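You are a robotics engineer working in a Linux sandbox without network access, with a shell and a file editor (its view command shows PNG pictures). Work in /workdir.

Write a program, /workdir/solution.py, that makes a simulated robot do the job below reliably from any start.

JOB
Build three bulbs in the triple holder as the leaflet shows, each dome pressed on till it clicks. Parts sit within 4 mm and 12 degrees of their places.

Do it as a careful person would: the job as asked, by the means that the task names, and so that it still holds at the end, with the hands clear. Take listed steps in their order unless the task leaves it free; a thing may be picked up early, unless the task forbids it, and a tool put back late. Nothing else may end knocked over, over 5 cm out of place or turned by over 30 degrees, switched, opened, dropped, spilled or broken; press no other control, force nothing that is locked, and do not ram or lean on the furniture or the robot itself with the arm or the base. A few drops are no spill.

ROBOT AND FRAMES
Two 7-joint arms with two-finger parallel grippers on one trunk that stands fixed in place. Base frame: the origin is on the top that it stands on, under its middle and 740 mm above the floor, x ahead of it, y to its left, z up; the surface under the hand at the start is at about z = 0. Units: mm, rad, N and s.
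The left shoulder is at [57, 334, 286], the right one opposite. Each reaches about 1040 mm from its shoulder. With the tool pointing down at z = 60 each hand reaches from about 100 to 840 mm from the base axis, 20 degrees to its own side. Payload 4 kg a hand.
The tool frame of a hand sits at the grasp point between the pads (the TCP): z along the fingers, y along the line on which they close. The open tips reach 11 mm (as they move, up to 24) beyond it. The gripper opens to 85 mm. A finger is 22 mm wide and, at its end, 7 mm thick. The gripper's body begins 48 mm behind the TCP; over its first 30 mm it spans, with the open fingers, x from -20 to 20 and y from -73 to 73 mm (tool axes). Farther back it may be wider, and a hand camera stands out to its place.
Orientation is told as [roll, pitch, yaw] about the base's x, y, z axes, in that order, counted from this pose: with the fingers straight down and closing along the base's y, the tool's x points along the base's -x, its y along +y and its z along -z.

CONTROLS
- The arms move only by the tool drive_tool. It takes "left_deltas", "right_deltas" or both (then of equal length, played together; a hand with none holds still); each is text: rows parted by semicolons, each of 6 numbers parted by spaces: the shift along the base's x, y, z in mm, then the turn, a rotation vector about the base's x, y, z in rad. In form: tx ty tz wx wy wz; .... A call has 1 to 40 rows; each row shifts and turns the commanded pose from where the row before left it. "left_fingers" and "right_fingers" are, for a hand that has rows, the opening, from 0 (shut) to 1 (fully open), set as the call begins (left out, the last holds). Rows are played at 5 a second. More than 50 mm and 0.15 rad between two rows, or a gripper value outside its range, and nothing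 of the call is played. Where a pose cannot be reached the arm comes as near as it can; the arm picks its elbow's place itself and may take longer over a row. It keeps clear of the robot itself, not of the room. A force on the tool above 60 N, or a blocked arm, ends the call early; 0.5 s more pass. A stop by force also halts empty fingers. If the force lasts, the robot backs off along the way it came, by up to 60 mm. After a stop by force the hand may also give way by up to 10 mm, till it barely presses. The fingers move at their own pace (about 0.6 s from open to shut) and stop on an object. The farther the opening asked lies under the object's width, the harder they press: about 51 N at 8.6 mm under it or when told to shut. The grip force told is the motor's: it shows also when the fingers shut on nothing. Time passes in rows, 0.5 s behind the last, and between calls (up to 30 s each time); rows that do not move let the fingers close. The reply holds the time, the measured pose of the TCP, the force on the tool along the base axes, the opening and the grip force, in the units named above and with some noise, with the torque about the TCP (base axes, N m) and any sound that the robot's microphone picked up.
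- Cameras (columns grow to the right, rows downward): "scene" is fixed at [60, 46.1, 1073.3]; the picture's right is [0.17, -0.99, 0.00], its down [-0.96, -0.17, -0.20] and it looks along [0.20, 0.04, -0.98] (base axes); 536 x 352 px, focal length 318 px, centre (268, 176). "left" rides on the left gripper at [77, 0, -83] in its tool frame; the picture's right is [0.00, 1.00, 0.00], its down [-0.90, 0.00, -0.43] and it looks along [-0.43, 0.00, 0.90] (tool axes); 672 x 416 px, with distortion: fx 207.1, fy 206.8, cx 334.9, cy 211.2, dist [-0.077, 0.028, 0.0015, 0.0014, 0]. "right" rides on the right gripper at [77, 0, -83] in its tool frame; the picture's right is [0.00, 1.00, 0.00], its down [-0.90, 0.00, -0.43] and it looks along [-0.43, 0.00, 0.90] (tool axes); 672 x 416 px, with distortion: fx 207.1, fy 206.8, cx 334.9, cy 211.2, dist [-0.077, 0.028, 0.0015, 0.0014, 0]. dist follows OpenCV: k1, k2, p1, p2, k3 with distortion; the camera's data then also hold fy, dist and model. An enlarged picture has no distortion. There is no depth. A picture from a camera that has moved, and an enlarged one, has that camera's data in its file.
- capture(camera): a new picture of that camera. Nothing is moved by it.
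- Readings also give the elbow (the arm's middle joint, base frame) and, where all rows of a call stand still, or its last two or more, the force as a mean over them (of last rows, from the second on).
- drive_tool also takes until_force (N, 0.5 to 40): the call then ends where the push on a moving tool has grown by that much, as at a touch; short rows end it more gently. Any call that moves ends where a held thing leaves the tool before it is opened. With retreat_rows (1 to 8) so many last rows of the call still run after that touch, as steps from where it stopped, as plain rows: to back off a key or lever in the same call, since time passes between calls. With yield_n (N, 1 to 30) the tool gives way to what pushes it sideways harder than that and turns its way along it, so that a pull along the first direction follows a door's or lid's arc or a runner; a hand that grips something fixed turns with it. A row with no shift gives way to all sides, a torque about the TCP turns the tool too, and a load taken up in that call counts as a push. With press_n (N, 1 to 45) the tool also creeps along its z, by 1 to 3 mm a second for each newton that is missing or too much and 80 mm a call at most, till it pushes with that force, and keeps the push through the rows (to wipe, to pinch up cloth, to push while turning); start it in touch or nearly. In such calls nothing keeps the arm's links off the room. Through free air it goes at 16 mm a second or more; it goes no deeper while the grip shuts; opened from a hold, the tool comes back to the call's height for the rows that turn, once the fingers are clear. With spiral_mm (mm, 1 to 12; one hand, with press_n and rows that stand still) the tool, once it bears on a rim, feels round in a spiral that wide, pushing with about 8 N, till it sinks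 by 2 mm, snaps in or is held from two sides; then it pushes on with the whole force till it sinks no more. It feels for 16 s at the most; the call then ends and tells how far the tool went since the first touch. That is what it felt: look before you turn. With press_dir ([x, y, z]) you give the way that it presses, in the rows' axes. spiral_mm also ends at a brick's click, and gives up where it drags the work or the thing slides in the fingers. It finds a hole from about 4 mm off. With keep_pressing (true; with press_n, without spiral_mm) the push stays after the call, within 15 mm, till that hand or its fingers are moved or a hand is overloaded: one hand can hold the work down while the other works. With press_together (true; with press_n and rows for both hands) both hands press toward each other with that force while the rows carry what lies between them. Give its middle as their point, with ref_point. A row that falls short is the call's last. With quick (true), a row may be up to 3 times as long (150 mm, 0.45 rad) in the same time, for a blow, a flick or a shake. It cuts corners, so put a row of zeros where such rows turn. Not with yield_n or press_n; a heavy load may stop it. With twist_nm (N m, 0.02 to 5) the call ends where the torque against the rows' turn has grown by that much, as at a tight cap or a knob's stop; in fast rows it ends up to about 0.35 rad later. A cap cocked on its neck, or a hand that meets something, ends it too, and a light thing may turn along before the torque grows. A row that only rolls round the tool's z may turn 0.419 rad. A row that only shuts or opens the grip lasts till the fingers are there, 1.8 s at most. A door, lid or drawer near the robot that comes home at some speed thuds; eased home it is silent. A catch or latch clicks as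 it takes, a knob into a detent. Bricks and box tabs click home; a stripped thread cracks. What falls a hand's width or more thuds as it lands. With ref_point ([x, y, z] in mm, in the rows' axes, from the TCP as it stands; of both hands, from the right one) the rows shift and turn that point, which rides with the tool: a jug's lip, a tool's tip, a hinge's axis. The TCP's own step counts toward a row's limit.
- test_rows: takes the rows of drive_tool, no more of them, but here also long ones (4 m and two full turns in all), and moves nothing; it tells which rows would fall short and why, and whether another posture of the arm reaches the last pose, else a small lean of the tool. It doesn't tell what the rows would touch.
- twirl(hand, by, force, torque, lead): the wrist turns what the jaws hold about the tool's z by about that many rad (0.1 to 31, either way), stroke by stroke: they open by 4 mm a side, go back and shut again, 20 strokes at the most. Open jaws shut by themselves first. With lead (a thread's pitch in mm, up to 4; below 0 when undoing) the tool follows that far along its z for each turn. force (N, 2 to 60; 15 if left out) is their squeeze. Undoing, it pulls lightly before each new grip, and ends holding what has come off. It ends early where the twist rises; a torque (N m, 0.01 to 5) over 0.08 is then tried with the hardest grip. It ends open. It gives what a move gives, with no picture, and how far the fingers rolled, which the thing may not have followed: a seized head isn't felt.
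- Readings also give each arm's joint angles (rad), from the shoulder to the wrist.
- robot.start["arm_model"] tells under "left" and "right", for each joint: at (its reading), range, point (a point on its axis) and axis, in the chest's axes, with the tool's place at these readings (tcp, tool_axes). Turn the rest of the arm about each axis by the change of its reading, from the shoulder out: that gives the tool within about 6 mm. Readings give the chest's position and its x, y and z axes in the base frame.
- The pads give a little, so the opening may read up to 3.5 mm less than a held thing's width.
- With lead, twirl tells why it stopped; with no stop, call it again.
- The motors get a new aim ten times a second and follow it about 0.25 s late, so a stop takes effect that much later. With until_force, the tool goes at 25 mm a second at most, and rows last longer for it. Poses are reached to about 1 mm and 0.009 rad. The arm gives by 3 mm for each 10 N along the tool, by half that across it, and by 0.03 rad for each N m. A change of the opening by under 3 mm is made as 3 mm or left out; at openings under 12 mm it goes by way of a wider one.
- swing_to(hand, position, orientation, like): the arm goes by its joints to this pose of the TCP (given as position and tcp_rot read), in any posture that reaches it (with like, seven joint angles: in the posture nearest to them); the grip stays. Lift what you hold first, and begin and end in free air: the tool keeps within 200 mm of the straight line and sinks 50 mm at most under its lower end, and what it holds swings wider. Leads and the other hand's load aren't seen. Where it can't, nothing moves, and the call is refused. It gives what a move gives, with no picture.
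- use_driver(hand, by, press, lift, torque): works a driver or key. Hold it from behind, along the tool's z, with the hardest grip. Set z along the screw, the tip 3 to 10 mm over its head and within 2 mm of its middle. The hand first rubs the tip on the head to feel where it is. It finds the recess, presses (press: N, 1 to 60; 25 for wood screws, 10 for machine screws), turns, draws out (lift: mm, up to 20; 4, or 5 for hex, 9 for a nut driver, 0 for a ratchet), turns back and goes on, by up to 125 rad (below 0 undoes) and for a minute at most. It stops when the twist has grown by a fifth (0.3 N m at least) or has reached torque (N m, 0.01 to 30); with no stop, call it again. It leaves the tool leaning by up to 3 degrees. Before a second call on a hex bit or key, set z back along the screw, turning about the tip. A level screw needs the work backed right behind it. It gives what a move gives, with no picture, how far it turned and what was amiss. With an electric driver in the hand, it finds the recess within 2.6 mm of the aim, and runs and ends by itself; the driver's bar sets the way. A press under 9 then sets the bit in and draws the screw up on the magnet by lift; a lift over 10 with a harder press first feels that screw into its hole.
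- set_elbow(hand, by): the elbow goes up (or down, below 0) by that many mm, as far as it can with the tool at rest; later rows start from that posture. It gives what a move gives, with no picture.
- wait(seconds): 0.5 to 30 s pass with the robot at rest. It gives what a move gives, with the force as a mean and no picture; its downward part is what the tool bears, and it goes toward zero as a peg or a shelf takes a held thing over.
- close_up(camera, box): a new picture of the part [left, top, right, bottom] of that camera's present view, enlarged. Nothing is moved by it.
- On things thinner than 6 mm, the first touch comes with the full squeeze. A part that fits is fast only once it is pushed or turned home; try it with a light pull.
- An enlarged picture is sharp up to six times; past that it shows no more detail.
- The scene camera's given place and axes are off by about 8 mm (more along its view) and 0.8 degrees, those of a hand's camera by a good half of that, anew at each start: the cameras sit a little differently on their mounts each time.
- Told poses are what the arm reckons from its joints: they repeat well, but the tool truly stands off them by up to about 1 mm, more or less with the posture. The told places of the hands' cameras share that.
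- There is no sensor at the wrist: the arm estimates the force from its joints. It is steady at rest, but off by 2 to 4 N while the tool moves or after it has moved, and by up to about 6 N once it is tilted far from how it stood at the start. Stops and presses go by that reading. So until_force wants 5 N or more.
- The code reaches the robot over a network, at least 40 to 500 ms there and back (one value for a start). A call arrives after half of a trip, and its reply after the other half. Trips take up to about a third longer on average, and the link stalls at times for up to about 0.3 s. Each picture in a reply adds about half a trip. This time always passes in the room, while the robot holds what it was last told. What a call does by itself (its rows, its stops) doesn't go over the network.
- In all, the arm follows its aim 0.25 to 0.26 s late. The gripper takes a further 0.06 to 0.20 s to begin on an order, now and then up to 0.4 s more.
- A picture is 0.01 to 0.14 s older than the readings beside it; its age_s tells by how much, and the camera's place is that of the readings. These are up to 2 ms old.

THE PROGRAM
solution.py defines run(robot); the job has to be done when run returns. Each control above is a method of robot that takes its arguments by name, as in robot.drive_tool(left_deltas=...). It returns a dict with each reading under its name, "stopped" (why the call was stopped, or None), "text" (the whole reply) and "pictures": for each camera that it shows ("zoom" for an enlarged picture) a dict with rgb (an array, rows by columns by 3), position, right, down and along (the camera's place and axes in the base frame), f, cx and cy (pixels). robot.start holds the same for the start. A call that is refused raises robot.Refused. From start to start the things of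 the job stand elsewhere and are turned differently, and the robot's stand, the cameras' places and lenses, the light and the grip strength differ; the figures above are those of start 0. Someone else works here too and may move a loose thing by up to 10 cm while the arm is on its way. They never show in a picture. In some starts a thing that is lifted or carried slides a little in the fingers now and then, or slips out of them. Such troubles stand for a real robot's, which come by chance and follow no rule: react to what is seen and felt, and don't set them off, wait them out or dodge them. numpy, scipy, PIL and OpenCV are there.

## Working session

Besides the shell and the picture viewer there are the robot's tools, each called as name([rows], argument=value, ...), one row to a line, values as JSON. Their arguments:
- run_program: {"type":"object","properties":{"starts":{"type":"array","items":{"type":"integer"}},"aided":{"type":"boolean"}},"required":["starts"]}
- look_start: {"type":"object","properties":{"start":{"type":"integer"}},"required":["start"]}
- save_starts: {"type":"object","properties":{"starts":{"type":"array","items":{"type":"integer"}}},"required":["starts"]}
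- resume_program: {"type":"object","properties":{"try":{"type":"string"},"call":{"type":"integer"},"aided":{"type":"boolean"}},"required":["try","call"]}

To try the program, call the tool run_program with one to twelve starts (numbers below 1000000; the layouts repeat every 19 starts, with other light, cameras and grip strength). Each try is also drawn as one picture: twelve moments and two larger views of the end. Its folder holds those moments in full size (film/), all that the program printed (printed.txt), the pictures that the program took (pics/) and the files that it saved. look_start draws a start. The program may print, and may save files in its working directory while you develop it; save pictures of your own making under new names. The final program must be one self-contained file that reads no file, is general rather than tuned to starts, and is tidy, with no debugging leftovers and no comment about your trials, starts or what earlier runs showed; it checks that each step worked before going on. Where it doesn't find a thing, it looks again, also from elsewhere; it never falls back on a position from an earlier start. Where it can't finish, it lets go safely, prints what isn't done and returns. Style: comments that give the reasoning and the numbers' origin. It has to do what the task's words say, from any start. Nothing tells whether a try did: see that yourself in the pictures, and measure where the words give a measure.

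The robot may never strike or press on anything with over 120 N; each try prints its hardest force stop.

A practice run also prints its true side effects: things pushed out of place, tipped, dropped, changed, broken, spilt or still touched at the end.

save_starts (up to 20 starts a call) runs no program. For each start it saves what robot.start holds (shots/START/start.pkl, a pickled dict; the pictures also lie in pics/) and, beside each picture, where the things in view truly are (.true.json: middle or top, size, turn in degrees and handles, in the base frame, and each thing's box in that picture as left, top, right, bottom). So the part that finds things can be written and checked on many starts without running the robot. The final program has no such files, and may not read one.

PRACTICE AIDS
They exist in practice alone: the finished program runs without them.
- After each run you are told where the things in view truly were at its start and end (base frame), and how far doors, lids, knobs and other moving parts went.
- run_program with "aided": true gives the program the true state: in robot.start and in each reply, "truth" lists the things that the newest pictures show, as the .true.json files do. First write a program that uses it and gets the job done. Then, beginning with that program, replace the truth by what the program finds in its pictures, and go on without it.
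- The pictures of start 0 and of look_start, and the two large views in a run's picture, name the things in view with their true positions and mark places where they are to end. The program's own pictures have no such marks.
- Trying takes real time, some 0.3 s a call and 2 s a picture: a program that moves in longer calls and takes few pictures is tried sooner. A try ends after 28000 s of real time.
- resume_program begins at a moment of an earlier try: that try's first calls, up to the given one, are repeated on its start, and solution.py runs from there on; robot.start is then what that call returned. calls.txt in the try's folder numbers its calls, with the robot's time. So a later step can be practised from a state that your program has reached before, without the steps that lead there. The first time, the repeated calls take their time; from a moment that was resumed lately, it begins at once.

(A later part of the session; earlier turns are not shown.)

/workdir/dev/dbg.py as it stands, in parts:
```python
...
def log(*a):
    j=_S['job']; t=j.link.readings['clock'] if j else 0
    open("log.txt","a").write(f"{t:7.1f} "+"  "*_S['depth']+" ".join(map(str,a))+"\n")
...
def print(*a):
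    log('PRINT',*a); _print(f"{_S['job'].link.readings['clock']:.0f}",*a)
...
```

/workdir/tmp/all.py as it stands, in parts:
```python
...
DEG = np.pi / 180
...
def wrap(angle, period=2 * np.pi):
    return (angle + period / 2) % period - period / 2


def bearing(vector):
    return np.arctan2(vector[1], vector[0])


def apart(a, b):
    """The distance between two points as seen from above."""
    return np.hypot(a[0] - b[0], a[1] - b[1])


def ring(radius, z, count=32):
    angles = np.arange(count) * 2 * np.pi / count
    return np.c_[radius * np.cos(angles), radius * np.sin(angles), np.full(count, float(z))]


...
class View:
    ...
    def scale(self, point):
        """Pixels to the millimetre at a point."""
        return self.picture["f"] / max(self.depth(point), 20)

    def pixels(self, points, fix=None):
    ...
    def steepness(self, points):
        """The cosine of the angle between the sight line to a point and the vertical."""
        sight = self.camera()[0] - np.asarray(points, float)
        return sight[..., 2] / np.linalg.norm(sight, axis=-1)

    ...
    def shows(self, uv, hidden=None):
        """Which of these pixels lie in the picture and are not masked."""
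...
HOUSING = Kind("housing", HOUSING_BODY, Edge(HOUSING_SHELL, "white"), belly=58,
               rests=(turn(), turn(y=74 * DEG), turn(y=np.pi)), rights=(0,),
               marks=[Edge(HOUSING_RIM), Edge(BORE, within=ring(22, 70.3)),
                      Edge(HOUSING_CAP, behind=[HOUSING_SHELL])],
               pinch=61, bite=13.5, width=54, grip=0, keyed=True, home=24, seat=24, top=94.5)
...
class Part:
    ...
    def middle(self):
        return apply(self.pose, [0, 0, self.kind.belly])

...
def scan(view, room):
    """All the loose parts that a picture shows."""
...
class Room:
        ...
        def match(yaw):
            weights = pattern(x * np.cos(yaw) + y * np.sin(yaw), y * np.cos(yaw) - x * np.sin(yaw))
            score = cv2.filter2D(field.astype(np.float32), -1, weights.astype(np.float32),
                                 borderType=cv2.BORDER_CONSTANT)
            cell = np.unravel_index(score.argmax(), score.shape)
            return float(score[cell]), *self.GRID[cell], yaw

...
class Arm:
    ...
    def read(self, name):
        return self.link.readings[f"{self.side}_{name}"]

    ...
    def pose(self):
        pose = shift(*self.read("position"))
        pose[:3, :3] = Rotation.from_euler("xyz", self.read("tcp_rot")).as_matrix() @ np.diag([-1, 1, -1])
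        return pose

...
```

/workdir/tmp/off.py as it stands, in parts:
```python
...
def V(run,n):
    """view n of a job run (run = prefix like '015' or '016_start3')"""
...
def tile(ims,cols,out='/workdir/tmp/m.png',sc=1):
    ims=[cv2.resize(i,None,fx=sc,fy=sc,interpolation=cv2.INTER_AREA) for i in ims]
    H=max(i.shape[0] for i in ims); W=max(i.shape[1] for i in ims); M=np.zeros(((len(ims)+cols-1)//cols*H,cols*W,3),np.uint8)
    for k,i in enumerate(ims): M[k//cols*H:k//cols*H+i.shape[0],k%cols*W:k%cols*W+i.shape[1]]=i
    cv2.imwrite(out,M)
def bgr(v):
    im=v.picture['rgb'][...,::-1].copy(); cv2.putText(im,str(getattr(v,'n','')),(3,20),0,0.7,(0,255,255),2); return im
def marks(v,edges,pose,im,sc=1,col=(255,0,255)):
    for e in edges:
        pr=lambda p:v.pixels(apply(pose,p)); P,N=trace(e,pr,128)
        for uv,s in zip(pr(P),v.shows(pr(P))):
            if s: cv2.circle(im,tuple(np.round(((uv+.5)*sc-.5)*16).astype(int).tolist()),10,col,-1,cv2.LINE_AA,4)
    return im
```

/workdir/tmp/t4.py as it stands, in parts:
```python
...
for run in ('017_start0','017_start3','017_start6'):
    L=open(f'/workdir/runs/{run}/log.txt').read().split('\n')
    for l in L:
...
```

```bash
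cd /workdir && sed -n 330,620p src/f_job.py; cat dev/dbg.py; cat tmp/t30.py tmp/off.py tmp/mkres.py dev/sc_h.py tmp/ed.py
```

```text
            if part.tries < 4 and not is_there(view, part):
                raise Trouble(f"a {kind.name} has moved")
        heading = pick.heading + turn_between(part.pose, pose)[2]
        part.pose = pose
        grasp, _ = part.grasp(heading, pick.held.lean)
        if arm.feel(grasp, 12, step=5):
            raise Trouble(f"the fingers met something beside a {kind.name}")
        if np.linalg.norm(arm.pose[:3, 3] - grasp[:3, 3]) > 1.5:
            arm.move(grasp, within=1.2)
        arm.set_gap(kind.grip)
        # The pads give by up to 3.5 mm.
        if not kind.width - 4.5 < arm.gap < pick.width + 2:
            arm.set_gap(pick.width + SPARE)
            raise Trouble(f"the fingers did not get a {kind.name}")
        self.room.parts.remove(part)
        arm.held, arm.held.tries, arm.held.gap = pick.held, part.tries, arm.gap
        # The pads have pushed it to their middle, wherever the hand stood along their line.
        aside = apply(np.linalg.inv(grasp), arm.pose[:3, 3])[1]
        arm.held.pose = shift(y=aside) @ np.linalg.inv(arm.pose) @ part.pose
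        arm.move(shift(z=25) @ arm.pose, step=10)

    def set_down(self, arm):
        """Put the held part on a free spot, if possible on one from where it can go on."""
        held, spots = arm.held, self.spots()

        def landed(pose, upright):
            part = Part(held.kind, pose @ held.pose)
            if upright and not part.upright:
                part.pose = shift(*part.middle[:2])
            part.tries, part.trust = held.tries, 0.5
            return part

        def leads_on(part):
            return any(self.deliveries(part, self.open_sockets(part.kind)) if part.upright
                       else self.removals(part, upright=True))

        for choosy, upright in ((True, True), (True, False), (False, True), (False, False)):
            for pose in itertools.islice(self.landings(arm, held, arm.gap, spots, upright), 18):
                part, hover = landed(pose, upright), shift(z=12) @ pose
                if choosy and not leads_on(part):
                    continue
                if arm.go(hover, then=[(hover, pose, False)]):
                    arm.feel(shift(z=-4) @ pose, 6, step=1.5)
                    arm.let_go(arm.gap + SPARE)
                    self.room.parts.insert(0, part)
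                    arm.back_off(HOVER)
                    return
        raise Trouble(f"no place to set a {held.kind.name} down")

    def shed(self, arm):
        """Lay down a part that has slipped, on the spot if there is room, unless it has fallen already."""
        kind = arm.held.kind
        arm.drive([arm.pose] * 4)
        if arm.gap < kind.grip + 1.5:
            arm.held = None
            return
        here, gap = arm.pose, min(arm.gap + SPARE, FULL_GAP)
        height = apply(here, hand_points(arm.gap))[:, 2].min() - 2
        below = np.r_[apply(here, [0, 0, tip_reach(arm.gap)])[:2], 0]
        for spot in [below] + sorted(self.spots(), key=lambda spot: apart(spot, below)):
            low = shift(*spot - below - [0, 0, height]) @ here
            # No part can hang more than 75 mm under the fingertips.
            hover = shift(z=min(height, 75) if spot is below else 75) @ low
            if self.room.room_around(spot) > 30 and arm.room_at(low, gap) > NEAR and arm.go(hover):
                arm.feel(low, 6)
                arm.let_go(gap)
                self.room.parts.insert(0, Part(kind, shift(*spot)))
                return
        raise Trouble(f"no place to lay a {kind.name} down")

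    def find_seat(self, view, arm, socket, hidden):
        """Where a socket's axis is: by the socket itself, or by the rim of the housing in it."""
        pose = self.socket_pose(socket, arm)
        if self.filled[socket]:
            edges, base = [HOUSING.edge], shift(z=HOUSING.home)
        else:
            edges, base = holder_edges()[1][1], shift()
        x, share = fit([view], edges, lambda x: (shift(*x) @ pose @ base, None), [0, 0], [2, 2],
                       (3, 1.5, 0.8), lambda _: hidden)
        if share < 0.4:
            raise Trouble("the seat does not show")
        return shift(*x) @ pose

    def insert(self, arm, socket):
        """Carry the held part to a socket, measure both, lower it into its seat and let go."""
        held, kind = arm.held, arm.held.kind
        for seat, above, beside in self.seatings(arm, held, socket):
            legs = arm.route_to(beside, then=[(beside, above, False), (above, seat, False)])
            if legs is not None:
                break
        else:
            raise Trouble("no way to the socket")
        self.due = socket
        self.link.sounds.clear()
        arm.follow(legs)
        rim = self.room.socket_solids()[socket].top
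        around = apply(self.socket_pose(socket), ring(32, rim - 10))
        # What the picture leaves least sure is how far along the tool's x the part sits.
        for dither in (0, 0, 1, -1):
            yaw = bearing((seat @ held.pose)[:2, 0])
            view = arm.close_up(np.vstack([around, apply(arm.pose, held.points)]))
            pose, share = measure_held(view, held)
            if share < 0.3:
                raise Trouble(f"the {kind.name} does not show in the hand")
            held.pose = pose
            axis = self.find_seat(view, arm, socket, view.robot | view.cover([apply(view.tool, held.points)], 3))
            seat = shift(*axis[:2, 3], kind.seat) @ turn(z=yaw) @ np.linalg.inv(held.pose) @ shift(x=dither)
            above = shift(z=above[2, 3] - seat[2, 3]) @ seat
            arm.move(above)
            if self.lower(arm, seat, rim):
                break
            arm.move(shift(z=above[2, 3] - arm.pose[2, 3]) @ arm.pose, step=10)
            arm.move(beside)
        else:
            raise Trouble(f"the {kind.name} does not go in")
        # Between a housing's walls the fingers have room to open only a little.
        arm.let_go(kind.width + {DRIVER: 4, PLATE: 8}.get(kind, SPARE))
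        self.room.built[socket] = kind.top
        arm.move(shift(z=HOVER) @ arm.pose, step=8)

    def lower(self, arm, seat, rim):
        """Lower the held part from over the rim; tell whether it came down as far as it should."""
        kind = arm.held.kind
        arm.sink(shift(z=rim + 2.5 - kind.seat) @ seat)
        if kind is DRIVER:
            # Even if it has slid up, the fingertips go no more than 2 mm into the housing's bore.
            deepest = HOUSING.home + BORE[0, 2] - 2 + tip_reach(arm.gap)
            seat = shift(z=max(deepest - seat[2, 3], 0)) @ seat
            return not arm.feel(seat, 10) or arm.pose[2, 3] < seat[2, 3] + 3
        # A socket's chamfer pushes a housing sideways, with 7 N for each mm that it is off.
        arm.feel(shift(z=-6) @ seat, 18 if kind is HOUSING else 7, step=2)
        return arm.pose[2, 3] < seat[2, 3] + {HOUSING: 4, PLATE: 1.7, DOME: 4}[kind]

    def come_down(self, arm, socket, poses, gap):
        """Bring the empty hand gently down over a socket, toward the handiest of these poses."""
        arm.set_gap(gap)
        for pose in sorted(poses, key=lambda pose: abs(arm.coordinates(pose)[1] - arm.coordinates(arm.pose)[1])):
            hover = shift(z=HOVER) @ pose
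            if arm.room_at(pose, gap, without=socket) > NEAR and arm.go(hover, then=[(hover, pose, False)]):
                arm.sink(shift(z=20) @ pose)
                arm.feel(pose, 7, step=2.5)
                return
        raise Trouble("no way to the socket")

    def touch(self, arm, socket, height, short=0.0):
        """Set the shut fingers lightly on what stands in a socket, about this high and `short` of
        its middle as seen from the arm's base; tell how high it is."""
        top = apply(self.socket_pose(socket, arm), [0, 0, height + tip_reach(0) - 4.5])
        top -= apply(turn(z=bearing(top - arm.shoulder)), [short, 0, 0])
        self.come_down(arm, socket, [tool_pose(top, heading_of(arm.pose) + step)
                                     for step in np.arange(12) * 30 * DEG], 0)
        return arm.pose[2, 3] - tip_reach(0)

    def settle(self, arm, socket, kind):
        """Help a part that may sit askew into its place; tell whether it then feels as high as it
        should. Pinched from two sides in turn, a plate or a dome comes to the bulb's axis."""
        part = Part(kind, self.socket_pose(socket, arm) @ shift(z=kind.home + 3))
        for steps in (np.arange(0, 360, 30), np.array([90, -90])) if kind in (PLATE, DOME) else ():
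            poses = [part.grasp(heading_of(arm.pose) + step)[0] for step in steps * DEG]
            self.come_down(arm, socket, poses, kind.width + SPARE)
            arm.set_gap(kind.grip)
            arm.set_gap(kind.width + SPARE)
            arm.back_off(HOVER)
        height = kind.home + kind.body[:, 2].max()
        # A housing is open in the middle, so it is touched on its lip.
        felt = self.touch(arm, socket, height, 23 if kind is HOUSING else 0)
        arm.back_off(HOVER)
        # With one edge on the housing's lip, a part stands at least 2 mm too high; with nothing
        # there, the fingers end 4.5 mm lower.
        return -3 < felt - height < 1.4

    def press(self, arm, socket):
        """Press a dome on its crown, harder each time, till it clicks."""
        def clicked():
            return any("snap" in sound for sound in self.link.sounds)

        # Under load the arm gives away from its base, by up to 5 mm, so it starts a little short.
        self.touch(arm, socket, DOME.top, short=1.5)
        for force in (20, 30, 38, 45, 45):
            if not clicked():
                arm.drive([arm.pose] * 7, press_n=force)
        arm.back_off(25)
        if not clicked():
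            raise Trouble("a dome did not click")

    def finish(self, socket):
        """See whether the part that was due in a socket has arrived, and count it."""
        kind, before = KINDS[self.filled[socket]], KINDS[self.filled[socket] - 1]
        top = apply(self.socket_pose(socket), [0, 0, HOUSING.top])
        arm = self.face(top, 255, self.ready_arms(), socket)
        view, axis = arm.close_up(top + ring(36, 0)), self.socket_pose(socket, arm)
        self.room.built[socket] = kind.top
        if is_home(view, kind, axis):
            arrived = True
        elif is_empty(view, axis):
            arrived, self.filled[socket], self.room.built[socket] = False, 0, 0.0
        elif kind in (PLATE, DOME) and is_home(view, before, axis):
            # If it were there at all, it would hide the part before it.
            arrived, self.room.built[socket] = False, before.top
        else:
            arrived = self.settle(arm, socket, kind)
        if arrived and kind is DOME:
            self.press(arm, socket)
        self.due = None
        if not arrived:
            raise Trouble(f"a {kind.name} is not in its place")
        self.filled[socket] += 1

    # -- the whole --

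    def free_hand(self, arm):
        """Lift a hand clear of whatever it was doing, and put down what it holds."""
        if arm.held and not arm.held.gap:
            self.shed(arm)
        if arm.pose[2, 3] < 150:
            arm.back_off(HOVER)
        arm.straighten()
        if arm.held:
            self.set_down(arm)

    def recover(self):
        """After a trouble: free the hands, and look at where the trouble was."""
        place = np.r_[self.ready_arms()[0].pose[:2, 3], 0]
        for arm in self.arms:
            self.free_hand(arm)
        self.room.note_parts([self.face(place, 300, self.ready_arms()).capture()])

    def deliver(self, kind):
        """Bring a part to its socket, or else to a spot from where it can be brought there."""
        part, socket = self.next_pair(kind)
        part.tries += 1
        if part.tries > TRIES:
            raise Trouble(f"a {kind.name} can't be brought to its socket")
        arm, socket = self.fetch(self.inspect(part), socket)
        if socket is None:
            self.set_down(arm)
        else:
            self.insert(arm, socket)

    def build(self):
        """Fill the sockets step by step: no kind of part is begun before the last is in all three."""
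        troubles, troubled = Counter(), False
        while min(self.filled) < len(KINDS):
            kind = KINDS[min(self.filled)]
            try:
                if troubled:
                    troubled = False
                    self.recover()
                if self.due is None:
                    self.deliver(kind)
                else:
                    self.finish(self.due)
            except Trouble as trouble:
                troubles[kind], troubled = troubles[kind] + 1, True
                if troubles[kind] > TRIES:
                    raise
                print(f"Trying again: {trouble}.")

    def clear_away(self):
        """Leave the hands empty, high up and off to the sides."""
        for arm in self.ready_arms():
            try:
                self.free_hand(arm)
                arm.park()
            except Trouble as trouble:
                print(f"The {arm.side} hand could not be cleared away: {trouble}.")
            if arm.held:
                # With no free spot to be had, the part is set on whatever lies under it.
                arm.feel(shift(z=-apply(arm.pose, arm.load)[:, 2].min() - 4) @ arm.pose, 6)
                arm.let_go(arm.gap + SPARE)
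                arm.back_off(HOVER)

    def remainder(self):
        return ", ".join(f"{self.wanted(kind)} of the {kind.name}s" for kind in KINDS if self.wanted(kind))


def run(robot):
    job = Job(robot)
    try:
        job.get_ready()
        job.survey()
        job.build()
        print("All three bulbs are built.")
    except Trouble as trouble:
        print(f"Stopped: {trouble}. Not fitted: {job.remainder()}.")
    try:
        job.clear_away()
    except Trouble as trouble:
        print(f"The hands are not clear: {trouble}.")


# ======== dev hooks ========
import pickle,time,functools,traceback
np.set_printoptions(precision=2,suppress=True,linewidth=200)
_S=dict(n=0,job=None,depth=0,t0=time.time())
def log(*a):
    j=_S['job']; t=j.link.readings['clock'] if j else 0
    open("log.txt","a").write(f"{t:7.1f} "+"  "*_S['depth']+" ".join(map(str,a))+"\n")
_print=print
def print(*a):
    log('PRINT',*a); _print(f"{_S['job'].link.readings['clock']:.0f}",*a)
def _d(x):
    if isinstance(x,Part): return f"<{x.kind.name} {x.middle.round(1)} yaw {np.degrees(bearing(x.pose[:2,0])):.0f} zz {x.pose[2,2]:.2f} s{x.score:.2f} t{x.trust:.2f} o{int(x.oriented)}>"
    if isinstance(x,Pick): return f'Pick({x.arm.side} h{x.heading/DEG:.0f} l{x.held.lean/DEG:.0f} w{x.width:.1f})'
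    if isinstance(x,Kind): return x.name
    if isinstance(x,Arm): return x.side
    if isinstance(x,View): return f"V{getattr(x,'n','?')}"
    if isinstance(x,np.ndarray):
        if x.shape==(4,4): return f"P{x[:3,3].round(2)}h{np.degrees(bearing(x[:2,0])):.1f}z{x[:3,2].round(3).tolist()}"
        return str(x.round(3).tolist()) if x.size<12 else f'arr{x.shape}'
    if isinstance(x,(list,tuple)): return '('+', '.join(_d(y) for y in x[:14])+')'
    if isinstance(x,(float,np.floating)): return f'{x:.2f}'
    if callable(x): return 'fn'
    return str(x)
def _wrap(f,name,skip=0,after=None):
    @functools.wraps(f)
    def g(*a,**k):
        log(name,*[_d(x) for x in a[skip:]]); _S['depth']+=1; t=time.process_time()
        try:
            r=f(*a,**k)
            if r is not None or after: log('->',_d(r),after(*a) if after else '',f'cpu{time.process_time()-t:.1f}')
            return r
        except Trouble as e:
            log('!!',e); raise
        finally: _S['depth']-=1
    return g
for _n in 'calibrate search inspect next_pair fetch take set_down find_seat insert lower press touch settle shed draw_clear finish recover face'.split():
    if hasattr(Job,_n): setattr(Job,_n,_wrap(getattr(Job,_n),_n,1,{'calibrate':lambda j,a:f'{a.fix[:3]} {np.degrees(a.fix[3:])} {_d(a.holder)}'}.get(_n)))
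measure_held=_wrap(measure_held,'measure_held'); is_home=_wrap(is_home,'is_home'); turn_to_pocket=_wrap(turn_to_pocket,'pocket')
Room.note_parts=_wrap(Room.note_parts,'note_parts',1,lambda r,v:'\n'+'\n'.join(' '*20+_d(p) for p in r.parts if len(v)>1 or not getattr(p,'_seen',0) and not setattr(p,'_seen',1)))
_vi=View.__init__
def _vinit(self,picture,arm):
    _vi(self,picture,arm); self.n=_S['n']; _S['n']+=1
    pic={k:v for k,v in picture.items() if k!='rgb'}; pic['png']=cv2.imencode('.png',picture['rgb'][...,::-1])[1]
    r=arm.room
    pickle.dump(dict(picture=pic,side=arm.side,readings={k:v for k,v in arm.link.readings.items() if k not in('pictures','truth')},fix=arm.fix,cast=arm.cast,
        held=arm.held and (arm.held.kind.name,arm.held.pose),holder=arm.holder,
        room=dict(outline=r.outline,leaflet=r.leaflet and tuple(r.leaflet),boards=[tuple(b) for b in r.boards],holder=r.holder,built=list(r.built),parts=[(p.kind.name,p.pose) for p in r.parts])),open(f'v{self.n:03d}.pkl','wb'))
    log(f'V{self.n}',arm.side,'f',round(picture['f']))
View.__init__=_vinit
_call=Link.call
def _lcall(self,control,**k):
    r=_call(self,control,**k); _S['calls']=_S.get('calls',0)+1
    side=k.get('hand') or ('left' if 'left_deltas' in k else 'right')
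    log('.',control[:5],side[0],len(k.get(side+'_deltas','').split(';')),{a.replace(side+'_',''):round(b,2) for a,b in k.items() if isinstance(b,(int,float))} or '',r[side+'_position'],'F',r[side+'_ft_force'],'g',r[side+'_finger_gap'],'q3',r[side+'_joint angles'][2],'ez',round(r[side+'_elbow'][2]),r['stopped'] or '',r.get('heard') or '','REACH' if 'out of reach' in r['text'] else '')
    return r
Link.call=_lcall
_test=Arm.test
def _atest(self,legs):
    ok=_test(self,legs)
    if not ok: log('test failed',self.side,_d(legs[-1][1]))
    return ok
Arm.test=_atest
_ji=Job.__init__
def _jinit(self,robot):
    _ji(self,robot); _S['job']=self
Job.__init__=_jinit
_run=run
def run(robot):
    try: _run(robot)
    except Exception:
        log(traceback.format_exc()); raise
    finally: _print('filled',_S['job'].filled,'views',_S['n'],'calls',_S.get('calls'),'cpu',round(time.process_time()),'wall',round(time.time()-_S['t0']))
exec(open('/workdir/tmp/off.py').read())
ims=[]
for a in sys.argv[1:]:
    run,n=a.split(':'); v=V(run,int(n)); room=v.room
    hidden=v.robot|v.cover(room.fixture_pieces(),grow=2)
    im=bgr(v); w=cv2.cvtColor((v.white*255).astype(np.uint8),cv2.COLOR_GRAY2BGR); w[hidden]//=2; w[hidden,2]=120
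    for seed,kinds in seeds(v,room,hidden):
        cv2.circle(w,tuple(seed.astype(int).tolist()),3,(0,0,255),-1)
    for p in scan(v,room):
        print(a,p.kind.name,p.middle.round(1),round(bearing(p.pose[:2,0])/DEG),p.pose[2,2].round(2),round(p.score,2))
        marks(v,[p.kind.edge],p.pose,im)
    ims+=[im,w]
tile(ims,4,sc=0.6)
import glob,pickle,json,types,time,sys,os
src=''.join(open(f).read() for f in sorted(glob.glob('/workdir/src/[a-z]_*.py')))
exec(compile(src,'/workdir/tmp/all.py','exec')); open('/workdir/tmp/all.py','w').write(src)
np.set_printoptions(precision=2,suppress=True,linewidth=170)
EXTRA={0:[('lamp driver',185,-191,170)],1:[('diode plate',131,-651,0)],5:[('lamp driver',111,-398,-18)],8:[('lamp driver',86,-419,-176)],15:[('lamp driver',122,-441,7),('housing board',205,159,-63)],17:[('diode plate',126,-470,0)]}
def truth(s):
    s%=19; th={}
    for c in('scene','left','right'):
        for t in json.load(open(f'/workdir/shots/{s}/pics/000_{c}.true.json'))['things']: th[(t['name'],*t['centre'][:2])]=t['yaw']
    return [(*k,v) for k,v in th.items()]+EXTRA.get(s,[])
NAME={'housing':'bulb housing','driver':'lamp driver','diode plate':'diode plate','dome':'bulb dome'}
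def rundir(s): return glob.glob(f'/workdir/runs/01[234]_start{s}')[0]
def load(f,room=None,fix=None):
    d=pickle.load(open(f,'rb'))
    rd=dict(d['readings']); rd['pictures']={'left':d['picture'],'right':d['picture']}
    link=Link(types.SimpleNamespace(start=rd),room or Room()); arm=[a for a in link.arms if a.side==d['side']][0]
    arm.cast=d['cast']; arm.fix=d['fix'] if fix is None else fix
    v=View(d['picture'],arm); v.d=d; return v
def overlay(v,sets,sc=1,col=(255,0,255),im=None):
    if im is None: im=cv2.resize(v.picture['rgb'],None,fx=sc,fy=sc,interpolation=cv2.INTER_CUBIC)[...,::-1].copy()
    for P in sets:
        P=P[v.depth(P)>5]
        if len(P)<3: continue
        uv=v.pixels(P); uv=uv[hull_of(uv)]
        cv2.polylines(im,[np.round(((uv+.5)*sc-.5)*16).astype(np.int32)],True,col,1,cv2.LINE_AA,4)
    return im
def survey(s):
    room=Room(); R=rundir(s)
    V=[load(f,room) for f in sorted(glob.glob(R+'/start_*.pkl'))+sorted(glob.glob(R+'/sv*.pkl'))]
    for v in V: room.add_floor(v)
    return room,V
KN={k.name:k for k in KINDS}
def V(run,n):
    """view n of a job run (run = prefix like '015' or '016_start3')"""
    R=glob.glob(f'/workdir/runs/{run}*')[0] if '_' not in run else f'/workdir/runs/{run}'
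    d=pickle.load(open(f'{R}/v{n:03d}.pkl','rb')); d['picture']['rgb']=cv2.imdecode(d['picture'].pop('png'),1)[...,::-1].copy()
    room=Room(); r=d['room']; room.outline=r['outline']; room.leaflet=r['leaflet'] and Solid(*r['leaflet']); room.boards=[Solid(*b) for b in r['boards']]
    room.holder=r['holder']; room.built=r['built']; room.parts=[Part(KN[k],p) for k,p in r['parts']]
    rd=dict(d['readings']); rd['pictures']={'left':d['picture'],'right':d['picture']}
    link=Link(types.SimpleNamespace(start=rd),room); arm=[a for a in link.arms if a.side==d['side']][0]
    arm.cast=d['cast']; arm.fix=d['fix']; arm.holder=d['holder']
    if d['held']: arm.held=Part(KN[d['held'][0]],d['held'][1])
    v=View(d['picture'],arm); v.d=d; v.room=room; v.n=n; return v
def tile(ims,cols,out='/workdir/tmp/m.png',sc=1):
    ims=[cv2.resize(i,None,fx=sc,fy=sc,interpolation=cv2.INTER_AREA) for i in ims]
    H=max(i.shape[0] for i in ims); W=max(i.shape[1] for i in ims); M=np.zeros(((len(ims)+cols-1)//cols*H,cols*W,3),np.uint8)
    for k,i in enumerate(ims): M[k//cols*H:k//cols*H+i.shape[0],k%cols*W:k%cols*W+i.shape[1]]=i
    cv2.imwrite(out,M)
def bgr(v):
    im=v.picture['rgb'][...,::-1].copy(); cv2.putText(im,str(getattr(v,'n','')),(3,20),0,0.7,(0,255,255),2); return im
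def marks(v,edges,pose,im,sc=1,col=(255,0,255)):
    for e in edges:
        pr=lambda p:v.pixels(apply(pose,p)); P,N=trace(e,pr,128)
        for uv,s in zip(pr(P),v.shows(pr(P))):
            if s: cv2.circle(im,tuple(np.round(((uv+.5)*sc-.5)*16).astype(int).tolist()),10,col,-1,cv2.LINE_AA,4)
    return im
# mkres.py RUN VIEW f0 f1 f2 [extra dev files]: build solution.py that resumes the job from the state at that view
exec(open('/workdir/tmp/off.py').read())
import base64,zlib,subprocess
run,n=sys.argv[1],int(sys.argv[2]); filled=list(map(int,sys.argv[3:6]))
v=V(run,n); r=v.d['room']; arms={}
for k in range(n+1):
    d=pickle.load(open(f'/workdir/runs/{run}/v{k:03d}.pkl','rb')); arms[d['side']]=dict(fix=d['fix'],holder=d['holder'],cast=d['cast'])
k=n
while any(a['holder'] is None for a in arms.values()):
    k+=1; d=pickle.load(open(f'/workdir/runs/{run}/v{k:03d}.pkl','rb')); arms[d['side']]=dict(fix=d['fix'],holder=d['holder'],cast=d['cast'])
room=Room()
for k in range(9):
    w=V(run,k); w.arm.fix=arms[w.arm.side]['fix']; room.add_floor(w)
st=dict(room=r,green=np.packbits(room.green),arms=arms,filled=filled)
blob=base64.b64encode(zlib.compress(pickle.dumps(st))).decode()
open('/workdir/dev/res.py','w').write(f'''
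import base64,zlib
def _restore(robot):
    st=pickle.loads(zlib.decompress(base64.b64decode("{blob}")))
    robot.start['pictures']={{s:robot.capture(camera=s)['pictures'][s] for s in SHOULDERS}}
    job=Job(robot); room=job.room; r=st['room']; KN={{k.name:k for k in KINDS}}
    room.green=np.unpackbits(st['green'])[:room.green.size].reshape(room.green.shape)>0
    room.outline=r['outline']; room.leaflet=Solid(*r['leaflet']); room.boards=[Solid(*b) for b in r['boards']]
    room.holder=r['holder']; room.built=r['built']; room.parts=[Part(KN[k],p) for k,p in r['parts']]; job.filled=st['filled']
    for p in room.parts: p.trust=0.3
    for a in job.arms: a.__dict__.update(st['arms'][a.side])
    return job
def _scenario(job): job.build()
def run(robot):
    job=_restore(robot)
    try: _scenario(job)
    except Trouble as t: print('Stopped',t)
    except Exception: log(traceback.format_exc()); raise
    job.clear_away(); print('filled',job.filled)
''')
subprocess.run(['/workdir/build.sh','dev/res.py']+sys.argv[6:])
t=v.d['readings']['clock']; print('clock',t,[l.strip() for l in open(f'/workdir/runs/{run}/calls.txt') if l[0].isdigit() and abs(float(l.split()[1])-t)<0.6])
def _scenario(job):
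    global KINDS
    job.remainder=lambda:''
    d=job.deliver
    def deliver(kind):
        if kind is not HOUSING: raise SystemError
        d(kind)
    job.deliver=deliver
    try: job.build()
    except SystemError: pass
import sys
def edit(path,*pairs):
    p='/workdir/src/'+path; s=open(p).read()
    for a,b in zip(pairs[::2],pairs[1::2]):
        if s.count(a)!=1: print('!! no unique match',s.count(a),path,repr(a[:70])); continue
        s=s.replace(a,b)
    open(p,'w').write(s)
def replace_def(path,name,new):
    """replace a def (function or method) by name, up to the next line at the same or lower indent"""
    p='/workdir/src/'+path; L=open(p).read().split('\n')
    i=[k for k,l in enumerate(L) if l.strip().startswith(f'def {name}(')]
    assert len(i)==1,(name,i); i=i[0]; ind=len(L[i])-len(L[i].lstrip()); j=i+1
    while j<len(L) and (not L[j].strip() or len(L[j])-len(L[j].lstrip())>ind): j+=1
    while not L[j-1].strip(): j-=1
    L[i:j]=new.strip('\n').split('\n') if new.strip() else []
    open(p,'w').write('\n'.join(L))
```

```bash
cd /workdir && sed -n 78,112p src/e_arm.py; ls runs | tr '\n' ' '; nproc; python tmp/t30.py 026_start28:20 026_start28:23 026_start28:24 026_start28:27 031_start28:2 031_start28:18
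```

```text
    @property
    def load(self):
        """Points on what the hand holds; a part that has slipped may stand out any way."""
        if self.held is None:
            return None
        return self.held.points if self.held.gap else BALL + [0, 0, tip_reach(self.gap)]

    # -- kinematics --

    def joints(self, pose):
        """The joint angles for a pose with the elbow up, or None where the arm is too short."""
        wrist = apply(pose, [0, 0, -WRIST_TO_TCP]) - self.shoulder
        span, azimuth = np.linalg.norm(wrist), bearing(wrist)
        if not UPPER_ARM - FOREARM < span < UPPER_ARM + FOREARM:
            return None
        lift = np.arccos(wrist[2] / span) - np.arccos(
            (span ** 2 + UPPER_ARM ** 2 - FOREARM ** 2) / (2 * UPPER_ARM * span))
        elbow = np.arccos((span ** 2 - UPPER_ARM ** 2 - FOREARM ** 2) / (2 * UPPER_ARM * FOREARM))
        hand = (turn(z=azimuth) @ turn(y=lift + elbow)).T @ pose @ turn(z=np.pi)
        sign = self.outward
        return np.array([-sign * azimuth, lift, 0, elbow, sign * bearing(hand[:2, 2]),
                         np.arccos(np.clip(hand[2, 2], -1, 1)), sign * np.arctan2(hand[2, 1], -hand[2, 0])])

    def forearm(self, pose):
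        """Points over the forearm's lower half, with the elbow up."""
        joints, wrist = self.joints(pose), apply(pose, [0, 0, -WRIST_TO_TCP])
        if joints is None:
            return wrist[None]
        elbow = self.shoulder + apply(turn(z=-self.outward * joints[0]) @ turn(y=joints[1]), [0, 0, UPPER_ARM])
        return loft(wrist + BALL, (wrist + elbow) / 2 + BALL, 4)

    def coordinates(self, pose):
        """The wrist's bearing, the camera's heading counted from it, and the tool's tilt."""
        axis = np.cross([0, 0, -1], pose[:3, 2])
        tilt = axis * np.arctan2(np.linalg.norm(axis), -pose[2, 2]) / max(np.linalg.norm(axis), 1e-9)
002_start1 003_start0 004_start0 005_start0 006_start0 007_start0 008_start0 009_start0 010_start0 011_start0 012_start15 012_start9 013_start0 013_start1 013_start2 013_start3 013_start4 013_start5 013_start6 013_start7 013_start8 014_start10 014_start11 014_start12 014_start13 014_start14 014_start16 014_start17 014_start18 015_start0 016_start0 017_start0 017_start3 017_start6 018_start27 018_start34 018_start36 019_start0 020_start46 020_start53 020_start55 021_start53 022_start21 022_start23 022_start24 022_start53 023_start20 023_start26 023_start28 023_start29 023_start30 023_start31 023_start32 023_start33 023_start35 023_start37 024_start29 025_start29 026_start28 026_start29 026_start38 026_start39 026_start40 026_start41 026_start42 026_start43 027_start43 028_start43 029_start43 031_start28 2
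026_start28:20 housing [378.9 -56.9  58. ] 0 1.0 0.55
026_start28:20 dome [235.8  95.4  11. ] 0 1.0 0.47
026_start28:20 dome [118.2 164.1  11. ] 0 1.0 0.53
026_start28:20 dome [175.5 -74.1  11. ] 0 1.0 0.31
026_start28:20 dome [ 310.  -269.1   11. ] 0 1.0 0.52
026_start28:20 diode plate [ 407.5 -460.8    2. ] 0 1.0 0.61
026_start28:20 diode plate [ 532.1 -522.2    2. ] 0 1.0 0.63
026_start28:20 driver [ 568.7 -134.7   32. ] 0 1.0 0.6
026_start28:20 driver [ 319.5 -352.1   32. ] 0 1.0 0.6
026_start28:23 housing [378.5 -54.7  58. ] 0 1.0 0.78
026_start28:23 dome [ 309.5 -267.    11. ] 0 1.0 0.34
026_start28:23 dome [234.9  97.2  11. ] 0 1.0 0.64
026_start28:23 diode plate [ 407.  -460.1    2. ] 0 1.0 0.51
026_start28:23 housing [181.4 -70.8  26.6] 24 0.28 0.51
026_start28:24 housing [181.6 -72.   26.6] 25 0.28 0.58
026_start28:27 housing [181.6 -71.8  26.6] 24 0.28 0.52
031_start28:2 housing [170.2 -70.6  26.6] 143 0.28 0.31
031_start28:18 housing [ 203.  -128.9   26.6] -121 0.28 0.39
```

View /workdir/tmp/m.png

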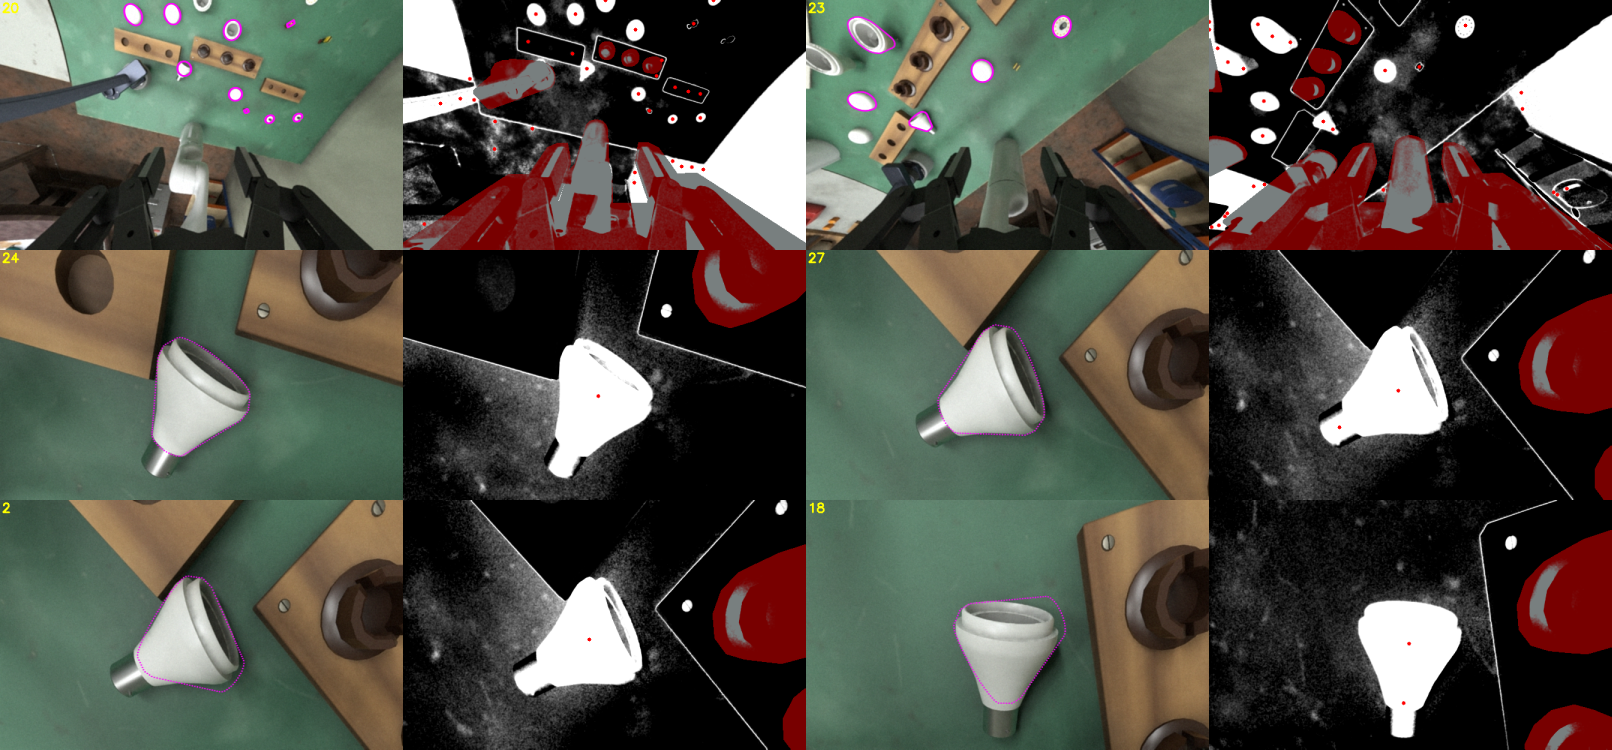

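```bash
cd /workdir && cat > tmp/t31.py <<'EOF'
# lying housing test set
exec(open('/workdir/tmp/off.py').read())
import re
CASES=[('026_start28',128,200,(181.6,-71.8),24),('031_start28',0,0,(181.6,-71.8),24),('020_start53',244,330,(122.2,41.8),-78),('022_start53',246,272,(60.6,-112.5),-4),
('023_start35',204,226,(64.4,-123.3),-144),('023_start29',273,295,(19.6,220.7),-22),('026_start29',278,285,(398.9,172.5),-164)]
def views(run,t0,t1):
    return [int(m.group(2)) for l in open(f'/workdir/runs/{run}/log.txt') if (m:=re.match(r'\s*([\d.]+)\s+V(\d+) ',l)) and t0<=float(m.group(1))<=t1]
T=[]
for run,t0,t1,xy,yaw in CASES:
    ns=views(run,t0,t1) if t1 else range(2,17)
    T+=[(run,n,xy,yaw) for n in list(ns)[:14]]
T+=[('031_start28',n,(204,-119),120) for n in (17,18,19,20) if os.path.exists(f'/workdir/runs/031_start28/v{n:03d}.pkl')]
ims=[];ok=bad=miss=0;t=time.process_time()
for run,n,xy,yaw in T:
    v=V(run,n); P=np.r_[xy,26]
    if v.steepness(P)<0.6 or not v.shows(v.pixels(P+ring(25,0,8))).all(): continue
    ps=[p for p in scan(v,v.room) if apart(p.middle,P)<45]
    good=[p for p in ps if p.kind is HOUSING and p.lying and apart(p.middle,P)<4 and abs(wrap(bearing(p.pose[:2,0])-yaw*DEG))<8*DEG]
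    best=max(ps,key=lambda p:p.trust) if ps else None
    st='ok ' if best in good else 'BAD' if ps else 'miss'
    ok+=st=='ok ';bad+=st=='BAD';miss+=st=='miss'
    if st!='ok ' or os.environ.get('ALL'):
        print(st,run,n,'sc%.1f st%.2f'%(v.scale(P),v.steepness(P)),[(p.kind.name,p.middle.round(1).tolist(),round(bearing(p.pose[:2,0])/DEG),p.pose[2,2].round(2),round(p.score,2)) for p in ps])
        im=bgr(v)
        for p in ps: marks(v,[p.kind.edge],p.pose,im)
        u,w=v.pixels(P).astype(int); r=int(70*v.scale(P)); im=cv2.copyMakeBorder(im,600,600,600,600,0)[w+600-r:w+600+r,u+600-r:u+600+r]
        im=cv2.resize(im,(260,260),interpolation=cv2.INTER_CUBIC); cv2.putText(im,f'{run[:3]}_{run[9:]}:{n} {st}',(3,15),0,0.5,(0,255,255),1); ims.append(im)
print('ok',ok,'bad',bad,'miss',miss,'cpu',time.process_time()-t)
if ims: tile(ims[:30],6)
EOF
python tmp/t31.py
```

```text
BAD 026_start28 20 sc0.4 st0.99 [('dome', [175.5, -74.1, 11.0], 0, np.float64(1.0), np.float64(0.31))]
miss 026_start28 25 sc1.2 st1.00 []
miss 026_start28 26 sc0.9 st0.96 []
BAD 031_start28 2 sc3.0 st1.00 [('housing', [170.2, -70.6, 26.6], 143, np.float64(0.28), np.float64(0.31))]
miss 031_start28 3 sc1.3 st1.00 []
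BAD 031_start28 5 sc0.7 st0.95 [('housing', [171.2, -70.7, 26.6], 143, np.float64(0.28), np.float64(0.36))]
BAD 031_start28 6 sc3.0 st1.00 [('housing', [169.7, -71.2, 26.6], 141, np.float64(0.28), np.float64(0.31))]
miss 031_start28 7 sc1.3 st1.00 []
miss 031_start28 9 sc0.7 st0.95 []
BAD 031_start28 10 sc3.0 st1.00 [('housing', [170.0, -71.0, 26.6], 142, np.float64(0.28), np.float64(0.31))]
miss 031_start28 11 sc1.3 st1.00 []
BAD 031_start28 14 sc3.1 st1.00 [('housing', [170.2, -70.7, 26.6], 142, np.float64(0.28), np.float64(0.33))]
BAD 023_start35 26 sc2.8 st1.00 [('housing', [74.4, -122.6, 26.6], -22, np.float64(0.28), np.float64(0.38))]
BAD 031_start28 18 sc3.1 st1.00 [('housing', [203.0, -128.9, 26.6], -121, np.float64(0.28), np.float64(0.39))]
ok 28 bad 8 miss 6 cpu 8.187111778
```

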